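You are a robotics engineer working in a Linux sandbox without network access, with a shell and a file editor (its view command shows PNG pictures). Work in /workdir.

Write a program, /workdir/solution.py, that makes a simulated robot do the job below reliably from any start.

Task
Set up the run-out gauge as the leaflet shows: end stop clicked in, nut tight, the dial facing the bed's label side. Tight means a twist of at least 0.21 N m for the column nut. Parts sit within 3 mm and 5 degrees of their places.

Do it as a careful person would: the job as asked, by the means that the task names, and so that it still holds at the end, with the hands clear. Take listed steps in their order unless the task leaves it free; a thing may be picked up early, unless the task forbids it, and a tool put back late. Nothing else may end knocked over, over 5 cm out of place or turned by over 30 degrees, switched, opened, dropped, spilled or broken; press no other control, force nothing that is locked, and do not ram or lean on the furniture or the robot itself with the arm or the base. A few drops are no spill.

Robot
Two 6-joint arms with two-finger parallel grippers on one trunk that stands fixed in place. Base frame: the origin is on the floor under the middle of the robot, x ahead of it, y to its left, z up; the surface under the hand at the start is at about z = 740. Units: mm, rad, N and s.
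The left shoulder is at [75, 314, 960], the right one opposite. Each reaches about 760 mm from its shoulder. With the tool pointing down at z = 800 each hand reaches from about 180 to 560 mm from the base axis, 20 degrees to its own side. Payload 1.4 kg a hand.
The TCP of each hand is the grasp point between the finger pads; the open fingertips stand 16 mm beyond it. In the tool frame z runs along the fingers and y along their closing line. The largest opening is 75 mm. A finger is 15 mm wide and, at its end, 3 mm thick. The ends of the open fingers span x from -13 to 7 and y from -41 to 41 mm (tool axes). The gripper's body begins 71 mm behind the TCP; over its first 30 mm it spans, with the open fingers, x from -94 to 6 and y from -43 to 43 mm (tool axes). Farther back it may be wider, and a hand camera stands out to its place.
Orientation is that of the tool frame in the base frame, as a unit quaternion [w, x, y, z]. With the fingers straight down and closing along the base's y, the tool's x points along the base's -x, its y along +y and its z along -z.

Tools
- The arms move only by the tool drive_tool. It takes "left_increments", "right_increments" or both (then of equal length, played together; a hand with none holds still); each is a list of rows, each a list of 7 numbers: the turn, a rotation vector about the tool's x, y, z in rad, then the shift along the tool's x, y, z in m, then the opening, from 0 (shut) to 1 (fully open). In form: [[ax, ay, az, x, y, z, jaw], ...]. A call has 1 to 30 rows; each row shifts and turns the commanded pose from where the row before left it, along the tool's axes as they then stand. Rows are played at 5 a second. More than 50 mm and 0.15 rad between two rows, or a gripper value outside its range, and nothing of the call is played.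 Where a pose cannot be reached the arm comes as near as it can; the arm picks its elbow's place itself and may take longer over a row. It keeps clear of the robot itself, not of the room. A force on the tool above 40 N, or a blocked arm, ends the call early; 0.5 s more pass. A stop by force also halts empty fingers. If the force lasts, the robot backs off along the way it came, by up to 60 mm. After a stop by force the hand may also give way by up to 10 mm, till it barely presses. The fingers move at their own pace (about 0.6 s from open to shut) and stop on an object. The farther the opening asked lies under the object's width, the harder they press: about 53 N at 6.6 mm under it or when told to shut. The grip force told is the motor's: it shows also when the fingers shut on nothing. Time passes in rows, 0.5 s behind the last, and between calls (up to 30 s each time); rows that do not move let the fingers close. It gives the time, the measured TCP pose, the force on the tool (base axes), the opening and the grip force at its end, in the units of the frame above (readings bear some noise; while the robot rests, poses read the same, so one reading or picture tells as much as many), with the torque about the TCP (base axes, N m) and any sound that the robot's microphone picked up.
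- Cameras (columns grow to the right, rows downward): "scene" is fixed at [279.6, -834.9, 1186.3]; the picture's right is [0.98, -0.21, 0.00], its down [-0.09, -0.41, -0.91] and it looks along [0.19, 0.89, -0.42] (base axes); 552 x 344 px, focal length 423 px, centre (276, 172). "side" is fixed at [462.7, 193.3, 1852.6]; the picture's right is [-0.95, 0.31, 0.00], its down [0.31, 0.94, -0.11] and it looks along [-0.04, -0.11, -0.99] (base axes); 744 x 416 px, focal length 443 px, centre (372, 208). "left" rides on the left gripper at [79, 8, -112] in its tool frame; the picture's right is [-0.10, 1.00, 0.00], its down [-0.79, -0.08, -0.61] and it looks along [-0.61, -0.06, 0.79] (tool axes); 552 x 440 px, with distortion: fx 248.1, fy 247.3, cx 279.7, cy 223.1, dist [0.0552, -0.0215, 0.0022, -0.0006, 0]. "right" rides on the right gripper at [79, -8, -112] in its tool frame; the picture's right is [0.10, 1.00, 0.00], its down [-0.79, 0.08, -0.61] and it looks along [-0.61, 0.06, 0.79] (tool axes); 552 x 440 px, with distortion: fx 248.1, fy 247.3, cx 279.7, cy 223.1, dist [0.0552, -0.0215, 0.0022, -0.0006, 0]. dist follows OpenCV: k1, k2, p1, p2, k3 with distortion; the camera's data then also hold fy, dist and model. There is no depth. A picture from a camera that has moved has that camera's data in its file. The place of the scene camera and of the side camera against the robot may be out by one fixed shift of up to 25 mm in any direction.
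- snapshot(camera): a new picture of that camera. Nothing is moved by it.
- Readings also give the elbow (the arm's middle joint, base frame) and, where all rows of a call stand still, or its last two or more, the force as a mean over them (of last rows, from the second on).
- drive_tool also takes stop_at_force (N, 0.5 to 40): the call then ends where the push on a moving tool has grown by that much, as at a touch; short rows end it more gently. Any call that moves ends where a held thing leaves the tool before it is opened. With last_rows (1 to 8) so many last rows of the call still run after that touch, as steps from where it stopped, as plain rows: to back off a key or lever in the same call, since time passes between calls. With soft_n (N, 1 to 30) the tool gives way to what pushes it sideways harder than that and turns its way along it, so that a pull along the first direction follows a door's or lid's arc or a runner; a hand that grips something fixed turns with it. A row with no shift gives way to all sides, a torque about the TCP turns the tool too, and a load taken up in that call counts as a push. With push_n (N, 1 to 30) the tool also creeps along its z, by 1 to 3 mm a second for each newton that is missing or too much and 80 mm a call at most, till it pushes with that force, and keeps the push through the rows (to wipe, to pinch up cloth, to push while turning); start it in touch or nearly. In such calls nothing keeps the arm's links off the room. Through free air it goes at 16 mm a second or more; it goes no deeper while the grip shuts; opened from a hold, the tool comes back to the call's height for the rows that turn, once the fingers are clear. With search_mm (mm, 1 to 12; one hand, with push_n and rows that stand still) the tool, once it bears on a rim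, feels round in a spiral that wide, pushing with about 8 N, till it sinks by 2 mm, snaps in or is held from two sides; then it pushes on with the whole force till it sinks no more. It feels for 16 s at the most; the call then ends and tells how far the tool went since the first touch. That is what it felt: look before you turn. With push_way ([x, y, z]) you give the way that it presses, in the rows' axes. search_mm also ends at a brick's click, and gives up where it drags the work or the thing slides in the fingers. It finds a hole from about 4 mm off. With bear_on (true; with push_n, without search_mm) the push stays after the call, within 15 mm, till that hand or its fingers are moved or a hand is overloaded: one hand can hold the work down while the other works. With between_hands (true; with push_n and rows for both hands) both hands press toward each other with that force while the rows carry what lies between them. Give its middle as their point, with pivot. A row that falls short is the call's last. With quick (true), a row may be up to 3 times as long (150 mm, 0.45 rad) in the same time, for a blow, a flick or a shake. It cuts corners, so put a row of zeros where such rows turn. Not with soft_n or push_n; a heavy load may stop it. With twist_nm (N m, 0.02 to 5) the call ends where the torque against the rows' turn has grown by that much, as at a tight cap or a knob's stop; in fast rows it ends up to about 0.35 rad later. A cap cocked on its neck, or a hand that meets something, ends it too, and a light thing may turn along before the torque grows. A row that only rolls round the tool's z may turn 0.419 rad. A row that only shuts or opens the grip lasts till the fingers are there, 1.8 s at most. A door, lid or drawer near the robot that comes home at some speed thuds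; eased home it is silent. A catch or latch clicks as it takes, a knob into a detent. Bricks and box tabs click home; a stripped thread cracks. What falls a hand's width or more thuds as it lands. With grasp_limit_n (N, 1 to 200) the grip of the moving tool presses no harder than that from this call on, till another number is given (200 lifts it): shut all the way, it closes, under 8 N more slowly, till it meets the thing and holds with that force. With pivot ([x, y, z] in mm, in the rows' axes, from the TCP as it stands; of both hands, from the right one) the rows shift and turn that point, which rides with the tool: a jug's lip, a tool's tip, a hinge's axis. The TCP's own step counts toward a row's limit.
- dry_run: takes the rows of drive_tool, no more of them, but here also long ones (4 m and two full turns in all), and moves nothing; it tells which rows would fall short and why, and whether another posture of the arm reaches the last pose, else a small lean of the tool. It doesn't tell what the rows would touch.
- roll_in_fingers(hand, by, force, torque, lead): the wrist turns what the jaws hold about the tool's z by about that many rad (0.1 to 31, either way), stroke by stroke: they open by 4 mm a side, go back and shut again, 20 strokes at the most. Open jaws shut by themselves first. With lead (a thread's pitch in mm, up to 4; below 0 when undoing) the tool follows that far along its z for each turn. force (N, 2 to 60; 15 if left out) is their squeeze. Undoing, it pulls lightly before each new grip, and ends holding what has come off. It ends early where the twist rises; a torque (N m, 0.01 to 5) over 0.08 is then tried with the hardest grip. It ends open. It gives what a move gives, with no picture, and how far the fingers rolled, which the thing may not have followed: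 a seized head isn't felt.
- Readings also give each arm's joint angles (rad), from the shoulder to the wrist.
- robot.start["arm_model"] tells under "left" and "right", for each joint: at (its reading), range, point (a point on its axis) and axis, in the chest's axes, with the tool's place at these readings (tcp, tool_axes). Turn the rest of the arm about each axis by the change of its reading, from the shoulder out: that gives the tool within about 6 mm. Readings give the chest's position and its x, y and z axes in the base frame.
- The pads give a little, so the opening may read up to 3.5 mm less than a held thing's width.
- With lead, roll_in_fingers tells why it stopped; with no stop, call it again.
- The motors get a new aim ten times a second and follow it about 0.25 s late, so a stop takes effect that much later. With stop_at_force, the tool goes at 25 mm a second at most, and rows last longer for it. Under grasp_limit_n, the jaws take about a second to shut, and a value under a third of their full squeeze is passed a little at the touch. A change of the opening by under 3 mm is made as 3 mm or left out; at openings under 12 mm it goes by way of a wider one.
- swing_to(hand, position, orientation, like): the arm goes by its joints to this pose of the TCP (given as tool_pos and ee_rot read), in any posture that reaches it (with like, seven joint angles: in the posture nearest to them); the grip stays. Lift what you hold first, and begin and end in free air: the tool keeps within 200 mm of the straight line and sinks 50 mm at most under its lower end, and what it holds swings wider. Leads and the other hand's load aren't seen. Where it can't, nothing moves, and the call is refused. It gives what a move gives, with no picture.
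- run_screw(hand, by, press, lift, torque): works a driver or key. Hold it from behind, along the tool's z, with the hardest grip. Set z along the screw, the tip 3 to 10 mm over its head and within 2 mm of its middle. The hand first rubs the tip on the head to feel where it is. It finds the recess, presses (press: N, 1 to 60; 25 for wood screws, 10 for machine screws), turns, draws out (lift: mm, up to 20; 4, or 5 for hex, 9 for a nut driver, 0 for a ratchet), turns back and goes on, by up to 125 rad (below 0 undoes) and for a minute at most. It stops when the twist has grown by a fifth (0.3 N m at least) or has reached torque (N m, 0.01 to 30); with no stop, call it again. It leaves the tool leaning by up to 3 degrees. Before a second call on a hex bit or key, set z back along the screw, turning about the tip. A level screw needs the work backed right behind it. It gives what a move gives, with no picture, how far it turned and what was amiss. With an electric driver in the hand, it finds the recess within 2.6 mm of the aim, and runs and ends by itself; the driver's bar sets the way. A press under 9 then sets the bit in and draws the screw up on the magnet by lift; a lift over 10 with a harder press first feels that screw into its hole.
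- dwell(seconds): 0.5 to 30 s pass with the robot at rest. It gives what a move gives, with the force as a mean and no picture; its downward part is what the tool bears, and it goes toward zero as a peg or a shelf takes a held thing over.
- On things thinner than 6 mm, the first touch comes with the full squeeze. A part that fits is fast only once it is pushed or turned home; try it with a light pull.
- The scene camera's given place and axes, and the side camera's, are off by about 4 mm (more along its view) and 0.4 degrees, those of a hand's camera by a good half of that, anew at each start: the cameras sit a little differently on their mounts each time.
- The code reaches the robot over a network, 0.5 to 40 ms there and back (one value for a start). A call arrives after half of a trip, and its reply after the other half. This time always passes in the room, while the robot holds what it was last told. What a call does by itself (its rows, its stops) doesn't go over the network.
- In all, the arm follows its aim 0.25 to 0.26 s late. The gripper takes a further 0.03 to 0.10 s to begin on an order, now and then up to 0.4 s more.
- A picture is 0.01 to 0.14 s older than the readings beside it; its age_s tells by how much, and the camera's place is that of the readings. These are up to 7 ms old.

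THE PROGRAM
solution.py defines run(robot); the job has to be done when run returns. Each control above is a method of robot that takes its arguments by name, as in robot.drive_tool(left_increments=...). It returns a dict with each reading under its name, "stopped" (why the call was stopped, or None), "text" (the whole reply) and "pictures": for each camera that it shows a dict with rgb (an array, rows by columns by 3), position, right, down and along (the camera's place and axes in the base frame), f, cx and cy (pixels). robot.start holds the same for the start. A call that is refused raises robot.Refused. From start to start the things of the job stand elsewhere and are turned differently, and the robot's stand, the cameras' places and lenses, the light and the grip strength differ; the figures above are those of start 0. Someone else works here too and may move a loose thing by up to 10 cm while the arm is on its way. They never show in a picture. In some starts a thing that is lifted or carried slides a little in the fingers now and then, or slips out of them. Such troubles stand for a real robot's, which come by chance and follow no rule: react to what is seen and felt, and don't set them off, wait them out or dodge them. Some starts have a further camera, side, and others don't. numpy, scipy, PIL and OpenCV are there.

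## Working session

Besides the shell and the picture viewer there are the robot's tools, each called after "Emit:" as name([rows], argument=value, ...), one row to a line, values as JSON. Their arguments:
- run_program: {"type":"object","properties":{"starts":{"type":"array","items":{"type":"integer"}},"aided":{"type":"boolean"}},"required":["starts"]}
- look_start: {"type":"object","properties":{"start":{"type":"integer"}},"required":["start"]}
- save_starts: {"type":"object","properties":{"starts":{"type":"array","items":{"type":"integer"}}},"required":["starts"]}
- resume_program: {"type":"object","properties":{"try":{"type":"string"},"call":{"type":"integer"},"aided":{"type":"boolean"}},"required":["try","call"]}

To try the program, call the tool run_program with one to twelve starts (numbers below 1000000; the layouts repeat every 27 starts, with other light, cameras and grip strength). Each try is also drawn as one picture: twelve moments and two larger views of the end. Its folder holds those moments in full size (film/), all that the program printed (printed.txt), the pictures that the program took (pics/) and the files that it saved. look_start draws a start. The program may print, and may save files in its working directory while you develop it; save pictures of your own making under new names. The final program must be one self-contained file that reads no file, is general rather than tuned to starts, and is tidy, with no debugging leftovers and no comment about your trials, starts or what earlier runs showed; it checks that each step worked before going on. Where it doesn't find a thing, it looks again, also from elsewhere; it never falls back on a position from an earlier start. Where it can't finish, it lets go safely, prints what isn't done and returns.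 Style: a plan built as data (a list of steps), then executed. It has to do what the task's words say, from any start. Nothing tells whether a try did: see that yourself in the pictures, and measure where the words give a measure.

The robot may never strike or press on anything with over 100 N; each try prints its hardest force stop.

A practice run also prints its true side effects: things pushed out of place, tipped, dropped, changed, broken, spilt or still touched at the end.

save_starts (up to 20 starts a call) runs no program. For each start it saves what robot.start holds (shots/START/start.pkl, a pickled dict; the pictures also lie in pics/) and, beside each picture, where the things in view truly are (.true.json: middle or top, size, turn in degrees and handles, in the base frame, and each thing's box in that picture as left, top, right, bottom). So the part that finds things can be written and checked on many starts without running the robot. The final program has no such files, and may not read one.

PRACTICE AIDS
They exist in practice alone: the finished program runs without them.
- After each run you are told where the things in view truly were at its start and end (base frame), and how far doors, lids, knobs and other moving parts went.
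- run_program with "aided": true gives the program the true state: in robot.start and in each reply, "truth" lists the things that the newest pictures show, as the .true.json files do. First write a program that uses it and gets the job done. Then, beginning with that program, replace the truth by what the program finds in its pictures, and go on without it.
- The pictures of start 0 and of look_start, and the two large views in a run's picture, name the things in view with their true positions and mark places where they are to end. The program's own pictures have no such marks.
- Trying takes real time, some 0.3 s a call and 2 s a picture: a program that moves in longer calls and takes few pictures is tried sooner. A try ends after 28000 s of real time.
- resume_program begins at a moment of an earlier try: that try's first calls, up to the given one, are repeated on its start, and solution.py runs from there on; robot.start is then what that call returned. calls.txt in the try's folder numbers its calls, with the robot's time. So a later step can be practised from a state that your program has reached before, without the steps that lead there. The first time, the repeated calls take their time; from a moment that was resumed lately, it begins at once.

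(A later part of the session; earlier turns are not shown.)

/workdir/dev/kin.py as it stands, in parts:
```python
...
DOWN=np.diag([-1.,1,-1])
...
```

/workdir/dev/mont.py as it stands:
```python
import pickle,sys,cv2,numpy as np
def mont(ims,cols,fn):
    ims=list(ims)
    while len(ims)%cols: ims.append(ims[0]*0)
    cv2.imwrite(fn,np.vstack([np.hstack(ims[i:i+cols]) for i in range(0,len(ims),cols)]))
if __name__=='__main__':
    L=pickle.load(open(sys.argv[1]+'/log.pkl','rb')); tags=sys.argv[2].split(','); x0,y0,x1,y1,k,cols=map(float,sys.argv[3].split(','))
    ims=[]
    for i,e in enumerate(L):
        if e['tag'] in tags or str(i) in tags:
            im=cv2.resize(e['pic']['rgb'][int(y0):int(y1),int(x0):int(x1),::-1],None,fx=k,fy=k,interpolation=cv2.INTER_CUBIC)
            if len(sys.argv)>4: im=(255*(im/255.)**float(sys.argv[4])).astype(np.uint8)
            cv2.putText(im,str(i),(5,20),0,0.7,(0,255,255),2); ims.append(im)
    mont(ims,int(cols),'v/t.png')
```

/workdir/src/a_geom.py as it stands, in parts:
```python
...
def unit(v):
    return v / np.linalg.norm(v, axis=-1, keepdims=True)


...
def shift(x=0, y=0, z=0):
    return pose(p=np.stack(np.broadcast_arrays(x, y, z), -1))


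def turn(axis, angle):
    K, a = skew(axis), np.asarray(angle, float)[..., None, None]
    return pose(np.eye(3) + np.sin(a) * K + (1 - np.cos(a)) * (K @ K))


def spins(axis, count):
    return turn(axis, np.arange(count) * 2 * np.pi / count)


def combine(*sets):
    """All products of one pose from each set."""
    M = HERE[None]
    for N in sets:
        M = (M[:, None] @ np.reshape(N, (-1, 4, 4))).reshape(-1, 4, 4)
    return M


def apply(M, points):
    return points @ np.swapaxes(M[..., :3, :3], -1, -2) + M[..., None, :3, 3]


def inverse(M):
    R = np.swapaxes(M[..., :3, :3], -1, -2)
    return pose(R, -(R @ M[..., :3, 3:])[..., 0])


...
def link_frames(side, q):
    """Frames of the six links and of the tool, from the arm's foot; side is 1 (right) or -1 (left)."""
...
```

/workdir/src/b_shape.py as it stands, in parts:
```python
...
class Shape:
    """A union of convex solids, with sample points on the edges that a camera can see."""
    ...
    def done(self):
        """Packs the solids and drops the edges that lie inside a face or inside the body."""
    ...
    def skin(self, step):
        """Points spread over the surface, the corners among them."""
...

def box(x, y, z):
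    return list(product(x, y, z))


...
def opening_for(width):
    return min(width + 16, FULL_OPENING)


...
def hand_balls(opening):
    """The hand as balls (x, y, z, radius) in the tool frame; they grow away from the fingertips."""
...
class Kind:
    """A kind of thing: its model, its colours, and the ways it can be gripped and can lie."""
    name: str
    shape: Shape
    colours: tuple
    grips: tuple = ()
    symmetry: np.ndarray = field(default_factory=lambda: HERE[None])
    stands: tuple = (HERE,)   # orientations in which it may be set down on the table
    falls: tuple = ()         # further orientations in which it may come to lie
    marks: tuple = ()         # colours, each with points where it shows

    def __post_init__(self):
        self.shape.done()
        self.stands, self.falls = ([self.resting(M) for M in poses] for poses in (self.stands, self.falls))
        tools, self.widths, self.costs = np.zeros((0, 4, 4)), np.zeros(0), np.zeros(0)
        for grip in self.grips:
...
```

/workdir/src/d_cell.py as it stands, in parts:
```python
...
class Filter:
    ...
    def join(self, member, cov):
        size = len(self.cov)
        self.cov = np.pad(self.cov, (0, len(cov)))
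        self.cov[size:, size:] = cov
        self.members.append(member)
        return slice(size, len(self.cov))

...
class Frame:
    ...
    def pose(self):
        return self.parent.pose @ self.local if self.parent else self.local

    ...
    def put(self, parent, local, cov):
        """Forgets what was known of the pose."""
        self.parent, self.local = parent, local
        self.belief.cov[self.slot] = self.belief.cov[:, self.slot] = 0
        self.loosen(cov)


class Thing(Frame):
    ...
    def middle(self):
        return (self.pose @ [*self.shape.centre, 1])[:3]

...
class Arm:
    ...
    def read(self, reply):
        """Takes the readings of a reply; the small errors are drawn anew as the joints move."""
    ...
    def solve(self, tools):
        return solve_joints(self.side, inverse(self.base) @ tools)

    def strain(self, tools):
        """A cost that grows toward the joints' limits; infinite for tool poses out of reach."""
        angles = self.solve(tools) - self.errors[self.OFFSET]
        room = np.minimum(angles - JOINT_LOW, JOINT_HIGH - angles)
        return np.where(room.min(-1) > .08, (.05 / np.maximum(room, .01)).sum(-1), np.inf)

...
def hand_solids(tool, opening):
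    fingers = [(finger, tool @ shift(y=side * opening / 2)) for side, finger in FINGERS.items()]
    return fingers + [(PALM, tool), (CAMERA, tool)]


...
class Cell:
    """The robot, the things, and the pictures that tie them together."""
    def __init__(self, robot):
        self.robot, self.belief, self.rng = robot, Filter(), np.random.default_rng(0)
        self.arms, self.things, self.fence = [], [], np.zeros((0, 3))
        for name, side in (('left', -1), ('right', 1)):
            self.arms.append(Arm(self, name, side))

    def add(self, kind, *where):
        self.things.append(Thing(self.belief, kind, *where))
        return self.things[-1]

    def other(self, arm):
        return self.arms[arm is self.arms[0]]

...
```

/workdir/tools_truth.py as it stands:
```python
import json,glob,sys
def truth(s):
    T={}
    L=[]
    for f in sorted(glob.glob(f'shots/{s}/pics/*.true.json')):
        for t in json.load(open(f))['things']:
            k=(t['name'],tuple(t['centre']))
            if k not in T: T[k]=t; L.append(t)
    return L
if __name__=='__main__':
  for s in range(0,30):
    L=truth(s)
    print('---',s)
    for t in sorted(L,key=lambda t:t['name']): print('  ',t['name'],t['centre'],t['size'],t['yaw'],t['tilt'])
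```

```bash
cd /workdir; cat > src/e_plan.py <<'E'

# ------------------------------------------------------------------------------------------- planning

ROOM = 25.   # a clearance beyond this is as good as any
POST = Shape(9).rod(110, 0, 300).done()


def placed(balls, poses):
    return np.concatenate([apply(poses, balls[:, :3]), np.broadcast_to(balls[:, 3:], (len(poses), len(balls), 1))], -1)


def skin_balls(shape, step, radius):
    return np.pad(shape.skin(step), ((0, 0), (0, 1)), constant_values=radius)


def gaps(balls, solids):
    """The least gap between each set of balls and the solids."""
    least = np.full(len(balls), ROOM)
    low, high = balls[..., :3].min(1), balls[..., :3].max(1)
    for shape, M in solids:
        corners = apply(M, np.array(box(*zip(shape.low, shape.high))))
        sets = np.flatnonzero(((low < corners.max(0) + ROOM) & (high > corners.min(0) - ROOM)).all(1))
        points = apply(inverse(M), balls[sets, :, :3])
        k, i = np.nonzero(((points > shape.low - ROOM) & (points < shape.high + ROOM)).all(-1))
        for part in np.array_split(np.arange(len(k)), len(k) // 20000 + 1) if len(k) else ():
            np.minimum.at(least, sets[k[part]], shape.gap(points[k[part], i[part]]) - balls[sets[k[part]], i[part], 3])
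    return least


def clearance(cell, arm, balls, ignore=(), other=False):
    """The least gap from each set of balls to the table, the things, the unseen surroundings and the robot."""
    if not len(balls):
        return np.zeros(0)
    solids = [(t.shape, t.pose) for t in cell.things if t.known and t not in ignore and t is not arm.held]
    solids += [(TRUNK, HERE)] + [(POST, a.foot) for a in cell.arms] + (cell.other(arm).solids() if other else [])
    height = balls[..., 2] - TABLE
    outside = (balls[..., :2] @ cell.fence[:, :2].T + cell.fence[:, 2]).max(-1, initial=-1e3)
    free = np.minimum(height - cell.floor, np.maximum(75 + height / 4 - outside, height - 310)) - balls[..., 3]
    return np.minimum(free.min(1), gaps(balls, solids))


def way_clearance(cell, arm, joints, ignore=()):
    """The clearance of the whole arm, with what it holds, at each set of joint angles."""
    frames = [arm.base @ F for F in link_frames(arm.side, joints)]
    balls = [placed(hand_balls(round(arm.opening)), frames[-1])]
    balls += [placed(skin_balls(LINKS[k], 40, 8), frames[k]) for k in (2, 3)]
    if arm.held:
        balls.append(placed(skin_balls(arm.held.shape, 8, 0), frames[-1] @ arm.held.local))
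    return clearance(cell, arm, np.concatenate(balls, 1), ignore, True)


def joint_line(arm, a, b, step):
    """Joint angles from a (left out) to b, so many that the hand moves by about step from one to the next."""
    tools = link_frames(arm.side, np.linspace(a, b, 9))[-1]
    marks = apply(tools, np.array([[0, 0, 0], [110, 0, -120], [-130, 0, -120.]]))
    length = 8 * np.linalg.norm(np.diff(marks, axis=0), axis=-1).max()
    return np.linspace(a, b, int(max(length, 220 * np.abs(b - a).max()) / step) + 2)[1:], length


def find_way(cell, arm, tool):
    """Corners of a free way through joint space to a tool pose, or None."""
    ends = np.array([arm.joints, arm.solve(tool)])
    tools = arm.base @ link_frames(arm.side, ends)[-1]
    end_room = way_clearance(cell, arm, ends)
    if end_room[1] < 2:
        return None

    @lru_cache(None)
    def is_free(a, b):
        joints = joint_line(arm, np.array(a), np.array(b), 16)[0]
        points = (arm.base @ link_frames(arm.side, joints)[-1])[:, :3, 3]
        need = (end_room - 2 + .12 * np.linalg.norm(points[:, None] - tools[:, :3, 3], axis=-1)).min(1)
        return (way_clearance(cell, arm, joints) > np.minimum(need, 18)).all()

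    def exits(M):
        inward = unit((arm.foot[:3, 3] - M[:3, 3]) * [1, 1, 0])
        poses = np.array([pose(p=up * Z + near * inward) @ M @ shift(z=-back) for up, near, back in (
            (50, 0, 0), (0, 0, 70), (60, 20, 50), (130, 30, 0), (110, 110, 0), (180, 90, 0), (20, 90, 40))])
        return [()] + [(tuple(q),) for q in arm.solve(poses[np.isfinite(arm.strain(poses))])]

    rest = arm.solve(rest_pose(arm))
    middles = [(), (tuple(rest),)] + [(tuple(np.clip(q, JOINT_LOW + .2, JOINT_HIGH - .2)),) for q in
                                      (ends.mean(0) + rest) / 2 + cell.rng.normal(0, .3, (6, 6))]
    first, last = [(tuple(q),) for q in ends]
    leave = [a for a in exits(tools[0]) if not a or is_free(*first, *a)]
    arrive = [b for b in exits(tools[1]) if not b or is_free(*b, *last)]
    ways = [first + a + middle + b + last for a, middle, b in product(leave, middles, arrive)]
    for way in sorted(ways, key=lambda way: np.linalg.norm(np.diff(way, axis=0), axis=1).sum() + .15 * len(way)):
        if all(is_free(a, b) for a, b in zip(way, way[1:])):
            return np.array(way)
    return None


def rest_pose(arm):
    return shift(270, -arm.side * 320, 990) @ turn(Y, -15 * DEG) @ DOWN


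SIGHT = np.array([-np.sin(18 * DEG), 0, np.cos(18 * DEG)])   # where the camera's view is free, tool axes
ATTITUDES = combine(spins(Z, 18), turn(Y, np.arange(0, -80, -12) * DEG), DOWN, turn(Z, np.arange(-75, 76, 25) * DEG))


def viewpoints(cell, arm, target, distance, liking):
    """Free tool poses whose camera looks at a point, best first; liking gives a cost by line of sight."""
    sights, tools, costs = ATTITUDES[:, :3, :3] @ SIGHT, [], []
    for scale, cost in ((1, 0), (1.25, .5), (1.6, 1.2)):
        tools.append(pose(p=target - sights * distance * scale) @ ATTITUDES @ pose(p=-arm.camera.local[:3, 3]))
        moved = np.linalg.norm(arm.solve(tools[-1]) - arm.joints, axis=1)
        costs.append(cost + liking(sights) + .5 * arm.strain(tools[-1]) + .15 * moved)
    tools, costs = np.concatenate(tools), np.concatenate(costs)
    order = np.argsort(costs)[:min(400, np.isfinite(costs).sum())]
    for batch in np.array_split(order, len(order) // 25 + 1) if len(order) else ():
        yield from tools[batch[way_clearance(cell, arm, arm.solve(tools[batch])) > 15]]


@dataclass
class Move:
    """What to do next with a part: a grip on it (in its frame), and where it is to be first."""
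    what: str   # 'pick', 'fit', 'set down' or 'hand over'
    cost: float
    arm: Arm = None
    tool: np.ndarray = None
    width: float = 0
    place: np.ndarray = None


class Route:
    """The cheapest way to get a part to its goal: in one grip, or with set-downs or a hand-over."""
    SET_DOWN, HAND_OVER = 2.5, 4.
    IN_THE_AIR = combine(shift((340, 410, 410), (0, -70, 70), (940, 970, 970)),
                         pose(Rotation.random(700, random_state=1).as_matrix()))

    def __init__(self, cell, thing, goal, depth):
        self.cell, self.thing, self.kind, self.depth = cell, thing, thing.kind, depth
        self.goals = goal @ self.kind.symmetry
        self.to_go = {arm: self.stance(arm, self.goals, self.kind.tools, self.kind.widths, depth).min(1)
                      + self.kind.costs for arm in cell.arms}
        self.stations = None

    def stance(self, arm, places, tools, widths, depth):
        """Costs of gripping or letting go, by grip and by the part's place."""
        tools = (places[None] @ tools[:, None]).reshape(-1, 4, 4)
        widths, cost = np.repeat(widths, len(places)), arm.strain(tools)
        low = apply(tools, np.array([[7, 0, 16], [-94, 0, -38], [106, 0, -100]]))[..., 2].min(1) < TABLE
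        cost[low | (tools[:, 2, 2] > .2)] = np.inf
        k = np.flatnonzero(np.isfinite(cost))
        cost[k] += .3 * (arm.strain(shift(z=depth + 15) @ tools[k]) + arm.strain(tools[k] @ shift(z=-50)))
        cost[k] += (np.arccos(np.clip(-tools[k, 2, 2], -1, 1)) / (45 * DEG)) ** 2
        for width in np.unique(widths):
            k, room = np.flatnonzero(np.isfinite(cost) & (widths == width)), ROOM
            for opening, up, back in ((opening_for(width), 0, 0), (width, 0, 0), (opening_for(width), 0, 30)):
                balls = placed(hand_balls(opening), shift(z=up) @ tools[k] @ shift(z=-back))
                room = np.minimum(room, clearance(self.cell, arm, balls, [self.thing]))
                cost[k[room < 1.2]] = np.inf
                k, room = k[room >= 1.2], room[room >= 1.2]
            cost[k] += 2 / room
        return cost.reshape(-1, len(places))

    def free_spots(self):
        """A few places on the table, among the things, with the most room round them."""
        x, y = np.meshgrid(np.arange(220, 620, 12), np.arange(-420, 520, 12))
        spots = np.c_[x.ravel(), y.ravel(), np.full(x.size, TABLE + 6)]
        room = np.minimum(85, 45 + self.kind.shape.radius - (spots[:, :2] @ self.cell.field[:, :2].T
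                                                             + self.cell.field[:, 2]).max(1) * 2)
        for other in self.cell.things:
            if other.known and other is not self.thing:
                room = np.minimum(room, other.shape.gap(apply(inverse(other.pose), spots)))
        chosen = []
        for arm, reach in product(self.cell.arms, (290, 420)):
            worth = room - .12 * np.abs(np.linalg.norm(spots[:, :2] - arm.foot[:2, 3], axis=1) - reach)
            best = np.argmax(np.where(room > self.kind.shape.radius + 8, worth, -1e3))
            if room[best] > self.kind.shape.radius + 8:
                chosen.append(spots[best] * [1, 1, 0])
        return np.unique(chosen, axis=0).reshape(-1, 3)

    def add_stations(self):
        """Lets the cost to go of every grip profit from setting the part down and taking it anew."""
        kind, self.stations = self.kind, np.zeros((0, 4, 4))
        rests = [pose(p=-apply(M, kind.shape.centre[None])[0] * [1, 1, 0]) @ M for M in kind.stands]
        if rests:
            self.stations = combine(pose(p=self.free_spots()), spins(Z, 18), rests)
        if len(self.stations):
            at = {arm: self.stance(arm, self.stations, kind.tools, kind.widths, 5) + .3 * kind.costs[:, None]
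                  for arm in self.cell.arms}
            for _ in range(2):
                self.from_station = np.min([(at[arm] + self.to_go[arm][:, None]).min(0) for arm in at], 0)
                for arm in at:
                    self.to_go[arm] = np.minimum(self.to_go[arm], self.SET_DOWN + (at[arm] + self.from_station).min(1))

    def hand_overs(self, giver, tools, widths):
        """For each of the giver's grips, the best hand-over."""
        taker, kind = self.cell.other(giver), self.kind
        best = np.argsort(self.to_go[taker])[:max(12, 160 // len(kind.symmetry))]
        best = best[np.isfinite(self.to_go[taker][best])]
        if not len(best):
            return [Move('hand over', np.inf)] * len(tools)
        takes, grips = combine(kind.symmetry, kind.tools[best]), np.tile(best, len(kind.symmetry))
        places = self.IN_THE_AIR @ pose(p=-kind.shape.centre)
        take_cost = np.array([taker.strain(places @ take) for take in takes]) + self.to_go[taker][grips, None]
        moves = []
        for tool, width in zip(tools, widths):
            cost = take_cost + giver.strain(places @ tool)
            room = np.zeros(len(takes))
            for wide in np.unique(kind.widths[grips]):
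                k = np.flatnonzero((kind.widths[grips] == wide) & np.isfinite(cost.min(1)))
                if len(k):
                    room[k] = np.min([gaps(placed(hand_balls(a), takes[k]), hand_solids(tool, b)) for a, b in (
                        (opening_for(wide), width), (wide, opening_for(width)), (wide, width))], 0)
            cost += np.where(room > 4, 10 / np.maximum(room, 4), np.inf)[:, None] + self.HAND_OVER
            moves.append(Move('hand over', np.inf))
            for k, s in zip(*np.unravel_index(np.argsort(cost, None)[:15], cost.shape)):
                if np.isfinite(cost[k, s]) and self.can_meet(giver, places[s] @ tool, places[s] @ takes[k]):
                    moves[-1] = Move('hand over', cost[k, s], taker, takes[k], kind.widths[grips[k]], places[s])
                    break
        return moves

    def can_meet(self, giver, give, take):
        """Whether both hands have room at these poses and can back off from them."""
        for arm, tool in ((giver, give), (self.cell.other(giver), take)):
            tools = tool @ shift(z=(0, -70))
            if not np.isfinite(arm.strain(tools)).all() or clearance(
                    self.cell, arm, placed(hand_balls(FULL_OPENING), tools), [self.thing]).min() < 18:
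                return False
        return True

    def pick(self):
        """The grip to begin with."""
        kind, places, moves = self.kind, self.thing.pose @ self.kind.symmetry, []
        lift = self.depth if self.thing.parent else 5
        cost = {arm: self.stance(arm, places, kind.tools, kind.widths, lift) + .5 * kind.costs[:, None]
                for arm in self.cell.arms}

        def move(arm, grip, to_go):
            return Move('pick', cost[arm][grip].min() + to_go, arm,
                        kind.symmetry[cost[arm][grip].argmin()] @ kind.tools[grip], kind.widths[grip])

        def best():
            for arm in cost:
                grip = np.argmin(cost[arm].min(1) + self.to_go[arm])
                moves.append(move(arm, grip, self.to_go[arm][grip]))
            return min(moves, key=lambda m: m.cost)

        if best().cost > self.SET_DOWN + 3.5:
            self.add_stations()
        if best().cost > self.HAND_OVER + 5:
            for arm in cost:
                grips = np.argsort(cost[arm].min(1))[:24]
                grips = grips[np.isfinite(cost[arm].min(1)[grips])]
                for grip, over in zip(grips, self.hand_overs(arm, kind.tools[grips], kind.widths[grips])):
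                    moves.append(move(arm, grip, over.cost))
        return best()

    def carry(self, arm, width):
        """Where to take the part from the grip that the arm has on it."""
        tool, widths = inverse(self.thing.local)[None], np.array([width])
        cost = self.stance(arm, self.goals, tool, widths, self.depth)[0]
        moves = [Move('fit', cost.min(), arm, place=self.goals[cost.argmin()])]
        if moves[0].cost > self.SET_DOWN + 4:
            if self.stations is None:
                self.add_stations()
            if len(self.stations):
                places = combine(self.stations, self.kind.symmetry[:2])
                cost = self.stance(arm, places, tool, widths, 5)[0] + self.SET_DOWN
                cost += np.repeat(self.from_station, len(places) // len(self.stations))
                moves.append(Move('set down', cost.min(), arm, place=places[cost.argmin()]))
        if min(m.cost for m in moves) > self.HAND_OVER + 4:
            moves += self.hand_overs(arm, tool, widths)
        return min(moves, key=lambda m: m.cost)

E
python3 - <<'E'
s=open('/workdir/src/d_cell.py').read()
s=s.replace("""        self.arms, self.things, self.fence = [], [], np.zeros((0, 3))
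""","""        self.arms, self.things = [], []
        self.floor = 130   # the hands keep this high over the table until it has been surveyed
        self.field = self.fence = np.zeros((0, 3))
""")
s=s.replace("""    def other(self, arm):""","""    def fence_in(self):
        \"\"\"Notes the patch of table that the things stand on; beyond it stands what is not part of the job.\"\"\"
        corners = np.vstack([apply(t.pose, np.vstack(t.shape.corners))[:, :2] for t in self.things if t.known])
        self.field = ConvexHull(corners).equations
        self.fence = ConvexHull(np.r_[corners, box((-100, 230), (-470, 560))]).equations
        self.floor = 0

    def other(self, arm):""")
open('/workdir/src/d_cell.py','w').write(s)
E
cat > dev/lib.py <<'E'
import sys,pickle,time,glob
for f in sorted(glob.glob('/workdir/src/[a-f]_*.py')): exec(compile(open(f).read(),f,'exec'))
sys.path.insert(0,'/workdir'); sys.path.insert(0,'/workdir/dev')
from tools_truth import truth
from mont import mont
np.set_printoptions(precision=2,suppress=True,linewidth=200)
class Fake:
    def __init__(s,n): s.start=pickle.load(open(f'/workdir/shots/{n}/start.pkl','rb'))
def truth_cell(n):
    cell=Cell(Fake(n)); N={'gauge bed':BED,'roller stand':STAND,'nylon roller holder':RACK,'nylon gauge holder':HOLDER,'dial arm':DIAL_ARM,'column nut':NUT,'small dial indicator':DIAL,'nylon bar rest':REST}
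    for t in truth(n):
        if t['name'] in N:
            k=N[t['name']]; M=shift(*t['centre'][:2])@turn(Z,t['yaw']*DEG)
            if k is DIAL: M=M@shift(y=-12)@DIAL.stands[1]@(turn(Z,np.pi) if n%27 in(19,22) else HERE)
            else: M=M@k.stands[0]
            th=cell.add(k,None,M); th.lost=False
            if k is RACK:
                for y in (-69,-23,23,69): cell.add(ROLLER,th,shift(0,y,35)@ALONG_X)
            if k is HOLDER: cell.add(COLUMN,th,shift(z=42)); cell.add(STOP,th,shift(-62,0,42))
            if k is REST: cell.add(BAR,th,shift(z=24.5)@ALONG_X)
    cell.fence_in(); return cell
E
cat > dev/p1.py <<'E'
exec(open('/workdir/dev/lib.py').read())
print([(k.name,len(k.tools)) for k in (STAND,ROLLER,STOP,COLUMN,BAR,DIAL_ARM,NUT,DIAL)])
STEPS=[(STAND,[shift(x,-22,18) for x in(-75,75)],10),(ROLLER,[shift(x,-22+y,53)@ALONG_X for x in(-75,75) for y in(16.5,-16.5)],22),(STOP,[shift(-128.5,-22,18)],12),(COLUMN,[shift(0,36,46)],27),
 (BAR,[shift(0,-22,65.2)@ALONG_X],8),(DIAL_ARM,[shift(0,7,94.5)],31),(NUT,[shift(0,36,108.5)],17),(DIAL,[shift(0,-22,108.5)],38)]
def tilt(M): return np.arccos(-M[2,2])/DEG
for n in map(int,sys.argv[1:]):
    t0=time.time(); cell=truth_cell(n); bed=[t for t in cell.things if t.kind is BED][0]; out=[]
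    for kind,goals,depth in STEPS:
        for g in goals:
            cand=[t for t in cell.things if t.kind is kind and not t.fitted]
            if not cand: out.append('none'); continue
            th=cand[0]; s=kind.name.split()[-1][:3]+':'
            for it in range(5):
                r=Route(cell,th,bed.pose@g,depth)
                if not isinstance(th.parent,Arm):
                    m=r.pick()
                    if not np.isfinite(m.cost): s+='FAIL'; break
                    s+='%s%.0f(%.0f)'%(m.arm.name[0].upper(),tilt(th.pose@m.tool),m.cost); arm,w=m.arm,m.width; th.put(arm,inverse(m.tool),0); arm.held=th
                m=r.carry(arm,w); arm.held=None
                if not np.isfinite(m.cost): s+='FAIL2'; break
                if m.what=='fit': s+='>%.0f'%tilt(m.place@inverse(th.local)); break
                if m.what=='set down': s+='_'; th.put(None,m.place,0)
                else: s+='H'; arm,w=m.arm,m.width; th.put(arm,inverse(m.tool),0); arm.held=th
            th.put(bed,g,0); th.fitted=True; out.append(s)
    print(n,' '.join(out),'%.0fs'%(time.time()-t0),flush=True)
E
export OMP_NUM_THREADS=1; (python3 dev/p1.py $(seq 0 2 26) > /tmp/a.txt 2>&1 &  python3 dev/p1.py $(seq 1 2 25) > /tmp/b.txt 2>&1; wait); cat /tmp/a.txt /tmp/b.txt
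```

```text
[('roller stand', 72), ('roller', 21), ('end stop', 107), ('column', 70), ('test bar', 36), ('dial arm', 208), ('column nut', 36), ('dial', 838)]
Traceback (most recent call last):
  File "/workdir/dev/p1.py", line 7, in <module>
    t0=time.time(); cell=truth_cell(n); bed=[t for t in cell.things if t.kind is BED][0]; out=[]
                         ~~~~~~~~~~^^^
  File "<string>", line 21, in truth_cell
  File "/workdir/src/d_cell.py", line 228, in fence_in
    self.fence = ConvexHull(np.r_[corners, box((-100, 230), (-470, 560))]).equations
                                           ~~~^^^^^^^^^^^^^^^^^^^^^^^^^^
TypeError: box() missing 1 required positional argument: 'z'
[('roller stand', 72), ('roller', 21), ('end stop', 107), ('column', 70), ('test bar', 36), ('dial arm', 208), ('column nut', 36), ('dial', 838)]
Traceback (most recent call last):
  File "/workdir/dev/p1.py", line 7, in <module>
    t0=time.time(); cell=truth_cell(n); bed=[t for t in cell.things if t.kind is BED][0]; out=[]
                         ~~~~~~~~~~^^^
  File "<string>", line 21, in truth_cell
  File "/workdir/src/d_cell.py", line 228, in fence_in
    self.fence = ConvexHull(np.r_[corners, box((-100, 230), (-470, 560))]).equations
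                                           ~~~^^^^^^^^^^^^^^^^^^^^^^^^^^
TypeError: box() missing 1 required positional argument: 'z'
```

```bash
cd /workdir; python3 - <<'E'
s=open('src/b_shape.py').read()
s=s.replace("""def box(x, y, z):
    return list(product(x, y, z))""","""def box(*sides):
    return list(product(*sides))""")
open('src/b_shape.py','w').write(s)
E
export OMP_NUM_THREADS=1; (python3 dev/p1.py $(seq 0 2 26) > /tmp/a.txt 2>&1 &  python3 dev/p1.py $(seq 1 2 25) > /tmp/b.txt 2>&1; wait); cat /tmp/a.txt /tmp/b.txt
```

```text
[('roller stand', 72), ('roller', 21), ('end stop', 107), ('column', 70), ('test bar', 36), ('dial arm', 208), ('column nut', 36), ('dial', 838)]
0 sta:L30(2)>30 sta:L10(1)>10 rol:L0(2)>20 rol:L0(2)>20 rol:L10(1)>10 rol:L10(2)>10 sto:R50(4)>50 col:R40(3)>40 bar:L10(2)>10 arm:L30(3)>30 nut:R30(3)>30 dia:R10(8)H>30 8s
2 sta:L20(2)>20 sta:L0(6)_R30(2)>30 none none none none sto:R20(2)>20 col:R20(1)>20 bar:R10(1)>18 arm:R20(2)>20 nut:R20(3)>20 dia:R30(11)_R20(4)>70 6s
4 sta:L10(1)>10 sta:L30(3)>30 none none none none none none none arm:R40(5)>40 nut:L40(4)>40 dia:R30(9)H>30 7s
6 sta:L10(1)>10 sta:L20(2)>20 none none none none none none none arm:R0(6)_R20(2)>20 nut:R40(4)>40 dia:R10(7)>84 4s
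8 sta:L0(1)>0 sta:L20(2)>20 none none none none none none none arm:R40(4)>40 nut:R40(4)>40 dia:R10(9)_R20(4)>70 3s
10 sta:L10(1)>10 sta:L20(2)>20 rol:L0(1)>10 rol:L10(1)>10 rol:L10(2)>30 rol:L20(2)>20 sto:R30(2)>30 col:R20(2)>20 bar:R0(1)>15 arm:FAIL nut:R20(3)>20 dia:R20(4)>70 4s
12 sta:L10(1)>10 sta:L20(2)>20 rol:L10(2)>10 rol:L10(1)>10 rol:L10(2)>30 rol:L20(2)>20 sto:L50(3)>50 col:R60(5)>60 bar:L10(1)>18 arm:L40(5)>40 nut:R0(8)_L40(4)>40 dia:R0(6)>90 2s
14 sta:L30(2)>30 sta:L30(2)>30 rol:L10(2)>30 rol:L10(2)>30 rol:L20(2)>30 rol:L30(2)>30 sto:R40(3)>40 col:R30(2)>30 bar:R10(1)>18 arm:R0(7)_R20(3)>20 nut:R30(3)>30 dia:R10(7)>84 9s
16 sta:L10(1)>10 sta:L10(1)>10 none none none none none none bar:L0(1)>15 arm:R30(3)>30 nut:R30(3)>30 dia:R20(4)>70 1s
18 sta:L0(1)>0 sta:L30(2)>30 none none none none none none none arm:FAIL nut:L20(3)>20 dia:R10(5)>80 2s
20 sta:L0(1)>0 sta:L20(2)>20 rol:L10(2)>10 rol:L10(2)>10 rol:L20(2)>20 rol:L30(2)>20 sto:R30(2)>30 col:R30(2)>30 bar:L0(1)>15 arm:R0(7)_R30(3)>30 nut:R40(4)>40 dia:R20(4)>70 3s
22 sta:L10(1)>10 sta:L40(3)>40 none none none none none none none arm:R30(3)>30 nut:R30(3)>30 dia:R10(9)H>40 7s
24 sta:L10(1)>10 sta:L20(2)>20 none none none none none none none arm:R40(4)>40 nut:R30(4)>30 dia:R30(7)>71 5s
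26 sta:L10(1)>10 sta:L10(1)>10 none none none none none none bar:L0(1)>15 arm:R10(2)>10 nut:R10(2)>10 dia:R20(4)>70 1s
[('roller stand', 72), ('roller', 21), ('end stop', 107), ('column', 70), ('test bar', 36), ('dial arm', 208), ('column nut', 36), ('dial', 838)]
1 sta:L10(1)>10 sta:L30(3)>30 rol:L10(2)>10 rol:L10(2)>10 rol:L10(3)>40 rol:L20(3)>30 sto:R30(2)>30 col:R30(2)>30 bar:R0(1)>15 arm:R30(3)>30 nut:R30(3)>30 dia:FAIL 6s
3 sta:L0(1)>0 sta:L10(1)>10 rol:L0(1)>10 rol:L10(1)>0 rol:L10(2)>10 rol:L10(2)>10 sto:R40(3)>40 col:R30(2)>30 bar:L0(1)>15 arm:L10(2)>10 nut:L10(2)>10 dia:R0(6)>90 2s
5 sta:L20(2)>20 sta:L10(2)>10 rol:L10(2)>20 rol:L10(2)>20 rol:L10(2)>20 rol:L20(2)>20 sto:R30(2)>30 col:L40(3)>40 bar:L0(2)>15 arm:R30(8)_L10(2)>10 nut:L0(2)>0 dia:R0(9)H>46 11s
7 sta:L10(1)>10 sta:L30(2)>30 rol:L10(2)>20 rol:L20(2)>10 rol:L20(3)>40 rol:L30(3)>30 none none bar:R10(1)>18 arm:R20(2)>20 nut:R30(3)>30 dia:R0(8)_R20(4)>70 6s
9 sta:L10(1)>10 sta:L30(2)>30 rol:L10(2)>20 rol:L10(2)>20 rol:L20(2)>30 rol:L30(2)>30 sto:R50(4)>50 col:R50(3)>50 bar:L10(1)>18 arm:R40(5)>40 nut:R40(5)>40 dia:FAIL 6s
11 sta:L0(1)>0 sta:L10(1)>10 none none none none sto:L40(3)>40 col:R30(2)>30 bar:L0(1)>15 arm:R30(3)>30 nut:R30(4)>30 dia:R40(9)H>20 5s
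13 sta:L0(1)>0 sta:L0(4)>0 rol:L0(1)>10 rol:L10(1)>10 rol:L10(2)>20 rol:L10(2)>10 none none bar:L0(1)>15 arm:FAIL nut:R40(4)>40 dia:R30(5)>60 2s
15 sta:L10(1)>10 sta:L40(3)>40 rol:L10(1)>10 rol:L10(1)>10 rol:L10(2)>20 rol:L20(2)>20 none none bar:L0(1)>15 arm:FAIL nut:L20(3)>20 dia:R20(4)>70 2s
17 sta:L20(5)>20 sta:L20(2)>20 rol:L0(1)>10 rol:L0(1)>10 rol:L10(2)>30 rol:L10(2)>20 sto:R20(2)>20 col:R10(1)>10 bar:R0(1)>15 arm:FAIL nut:R10(2)>10 dia:R20(9)H>30 8s
19 sta:L0(1)>0 sta:L20(2)>20 rol:L0(1)>10 rol:L10(1)>0 rol:L10(2)>30 rol:L10(2)>20 sto:R20(1)>20 col:R20(1)>20 bar:R0(1)>15 arm:R10(2)>10 nut:R10(2)>10 dia:R0(8)H>20 10s
21 sta:L0(1)>0 sta:L10(1)>10 rol:L0(1)>10 rol:L10(1)>10 rol:L10(2)>20 rol:L10(2)>10 sto:L50(4)>50 col:R50(3)>50 bar:L0(1)>15 arm:L10(2)>10 nut:L40(4)>40 dia:R20(4)>70 2s
23 sta:L0(1)>0 sta:L0(1)>0 rol:L0(1)>0 rol:L0(1)>10 rol:L0(1)>0 rol:L10(1)>10 sto:R20(2)>20 col:R40(2)>40 bar:L0(2)>15 arm:L0(1)>0 nut:L0(2)>0 dia:L20(10)H>32 9s
25 sta:L10(1)>10 sta:L10(1)>10 rol:L10(1)>10 rol:L10(1)>10 rol:L10(2)>20 rol:L20(2)>10 sto:R50(3)>50 col:R30(2)>30 bar:L0(1)>15 arm:R0(6)_L10(2)>10 nut:L20(3)>20 dia:R40(5)>50 3s
```

```bash
cd /workdir; cat > dev/p2.py <<'E'
exec(open('/workdir/dev/lib.py').read())
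for n in range(27):
    cell=truth_cell(n); out=[]
    for th in cell.things:
        if th.kind in (DIAL_ARM,DIAL,NUT,STAND):
            d=[np.linalg.norm(th.middle[:2]-a.foot[:2,3]) for a in cell.arms]; a=cell.arms[int(np.argmin(d))]
            if min(d)<545: continue
            v=th.middle[:2]-a.foot[:2,3]; ax=th.pose[:3,1] if th.kind is not DIAL else -th.pose[:3,2]
            r=Route.__new__(Route); r.cell,r.thing,r.kind=cell,th,th.kind
            c=r.stance(a,th.pose@th.kind.symmetry,th.kind.tools,th.kind.widths,5)
            out.append('%s r=%.0f at %s ang %.0f n=%d min %.1f'%(th.kind.name,min(d),th.middle[:2].round(),(np.degrees(np.arctan2(ax[1],ax[0])-np.arctan2(v[1],v[0]))+180)%360-180,np.isfinite(c).sum(),c.min()))
    if out: print(n,' | '.join(out))
E
python3 dev/p2.py
```

```text
0 roller stand r=562 at [622. 320.] ang -27 n=4 min 1.1
1 dial r=600 at [ 653. -210.] ang -86 n=0 min inf
2 dial r=584 at [ 626. -157.] ang 85 n=1 min 2.3
4 dial r=571 at [ 631. -327.] ang -176 n=7 min 2.1
5 dial arm r=564 at [ 624. -321.] ang -56 n=3 min 2.1
6 dial r=566 at [ 605. -150.] ang -15 n=14 min 1.5 | column nut r=614 at [ 673. -337.] ang 113 n=6 min 2.3
9 dial r=634 at [ 682. -179.] ang -108 n=0 min inf
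10 dial arm r=561 at [ 608. -181.] ang -94 n=0 min inf
11 dial r=599 at [598. -36.] ang 149 n=2 min 2.7 | column nut r=594 at [ 652. -247.] ang -35 n=6 min 1.9
13 dial arm r=630 at [ 688. -244.] ang -59 n=0 min inf
15 roller stand r=628 at [688. 301.] ang 166 n=2 min 1.4 | dial arm r=672 at [ 732. -283.] ang -85 n=0 min inf
17 dial arm r=613 at [601.  12.] ang -61 n=0 min inf
18 dial arm r=615 at [ 668. -209.] ang -133 n=0 min inf
20 column nut r=614 at [636. -88.] ang 77 n=1 min 2.3
```

```bash
cd /workdir; ls -la . src dev runs; wc -l src/*
```

```text
.:
total 52
drwxr-xr-x  9 agent agent 4096 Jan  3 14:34 .
drwxr-xr-x 22 root  root  4096 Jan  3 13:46 ..
drwxr-xr-x  2 agent agent 4096 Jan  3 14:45 dev
drwxr-xr-x  2 agent agent 4096 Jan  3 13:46 pics
drwxr-xr-x 11 agent agent 4096 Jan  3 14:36 runs
drwxr-xr-x 42 agent agent 4096 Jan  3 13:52 shots
-rw-r--r--  1 agent agent 5469 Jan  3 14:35 solution.py
drwxr-xr-x  2 agent agent 4096 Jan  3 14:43 src
drwxr-xr-x  3 agent agent 4096 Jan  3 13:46 start0
-rw-r--r--  1 agent agent  461 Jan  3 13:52 tools_truth.py
drwxr-xr-x  2 agent agent 4096 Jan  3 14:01 v

dev:
total 224
drwxr-xr-x 2 agent agent  4096 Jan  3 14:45 .
drwxr-xr-x 9 agent agent  4096 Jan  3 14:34 ..
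-rw-r--r-- 1 agent agent  2166 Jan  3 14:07 armfit.py
-rw-r--r-- 1 agent agent 10308 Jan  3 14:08 ba.py
-rw-r--r-- 1 agent agent 10305 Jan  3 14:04 ba1.pkl
-rw-r--r-- 1 agent agent   561 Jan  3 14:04 ba1.py
-rw-r--r-- 1 agent agent   527 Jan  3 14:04 ba2.py
-rw-r--r-- 1 agent agent 14955 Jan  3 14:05 ba3.pkl
-rw-r--r-- 1 agent agent  1127 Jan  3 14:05 ba3.py
-rw-r--r-- 1 agent agent 14992 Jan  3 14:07 ba4.pkl
-rw-r--r-- 1 agent agent   755 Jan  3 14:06 ba4.py
-rw-r--r-- 1 agent agent   545 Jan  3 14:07 ba5.py
-rw-r--r-- 1 agent agent 15073 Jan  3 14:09 ba6.pkl
-rw-r--r-- 1 agent agent  1262 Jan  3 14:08 ba6.py
-rw-r--r-- 1 agent agent   463 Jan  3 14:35 c1.py
-rw-r--r-- 1 agent agent   661 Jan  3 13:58 e1.py
-rw-r--r-- 1 agent agent  2049 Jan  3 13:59 e2.py
-rw-r--r-- 1 agent agent  1889 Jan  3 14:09 e3.py
-rw-r--r-- 1 agent agent   757 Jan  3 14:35 e4.py
-rw-r--r-- 1 agent agent   880 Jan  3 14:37 f1.py
-rw-r--r-- 1 agent agent   903 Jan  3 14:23 g1.py
-rw-r--r-- 1 agent agent  2599 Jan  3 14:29 g2.py
-rw-r--r-- 1 agent agent  2341 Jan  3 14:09 geo.json
-rw-r--r-- 1 agent agent  3694 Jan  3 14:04 geo.py
-rw-r--r-- 1 agent agent  2406 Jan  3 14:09 harness.py
-rw-r--r-- 1 agent agent  2306 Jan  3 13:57 kin.py
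-rw-r--r-- 1 agent agent  1238 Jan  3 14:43 lib.py
-rw-r--r-- 1 agent agent   785 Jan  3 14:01 mont.py
-rw-r--r-- 1 agent agent  1735 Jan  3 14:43 p1.py
-rw-r--r-- 1 agent agent   819 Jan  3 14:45 p2.py
-rw-r--r-- 1 agent agent 39458 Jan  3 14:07 poses19.pkl
-rw-r--r-- 1 agent agent  8629 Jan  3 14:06 vis.py

runs:
total 44
drwxr-xr-x 11 agent agent 4096 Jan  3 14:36 .
drwxr-xr-x  9 agent agent 4096 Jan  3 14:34 ..
drwxr-xr-x  3 agent agent 4096 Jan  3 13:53 003_start1
drwxr-xr-x  4 agent agent 4096 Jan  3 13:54 004_start0
drwxr-xr-x  4 agent agent 4096 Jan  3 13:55 005_start0
drwxr-xr-x  4 agent agent 4096 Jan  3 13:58 006_start0
drwxr-xr-x  4 agent agent 4096 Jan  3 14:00 007_start19
drwxr-xr-x  4 agent agent 4096 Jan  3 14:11 008_start19
drwxr-xr-x  4 agent agent 4096 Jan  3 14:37 009_start1
drwxr-xr-x  4 agent agent 4096 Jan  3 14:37 009_start2
drwxr-xr-x  4 agent agent 4096 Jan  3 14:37 009_start3

src:
total 80
drwxr-xr-x 2 agent agent  4096 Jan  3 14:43 .
drwxr-xr-x 9 agent agent  4096 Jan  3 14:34 ..
-rw-r--r-- 1 agent agent  5567 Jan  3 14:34 a_geom.py
-rw-r--r-- 1 agent agent 15745 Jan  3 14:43 b_shape.py
-rw-r--r-- 1 agent agent  9166 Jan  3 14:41 c_vision.py
-rw-r--r-- 1 agent agent 18828 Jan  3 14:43 d_cell.py
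-rw-r--r-- 1 agent agent 14625 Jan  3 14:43 e_plan.py
  159 src/a_geom.py
  308 src/b_shape.py
  172 src/c_vision.py
  378 src/d_cell.py
  268 src/e_plan.py
 1285 total
```

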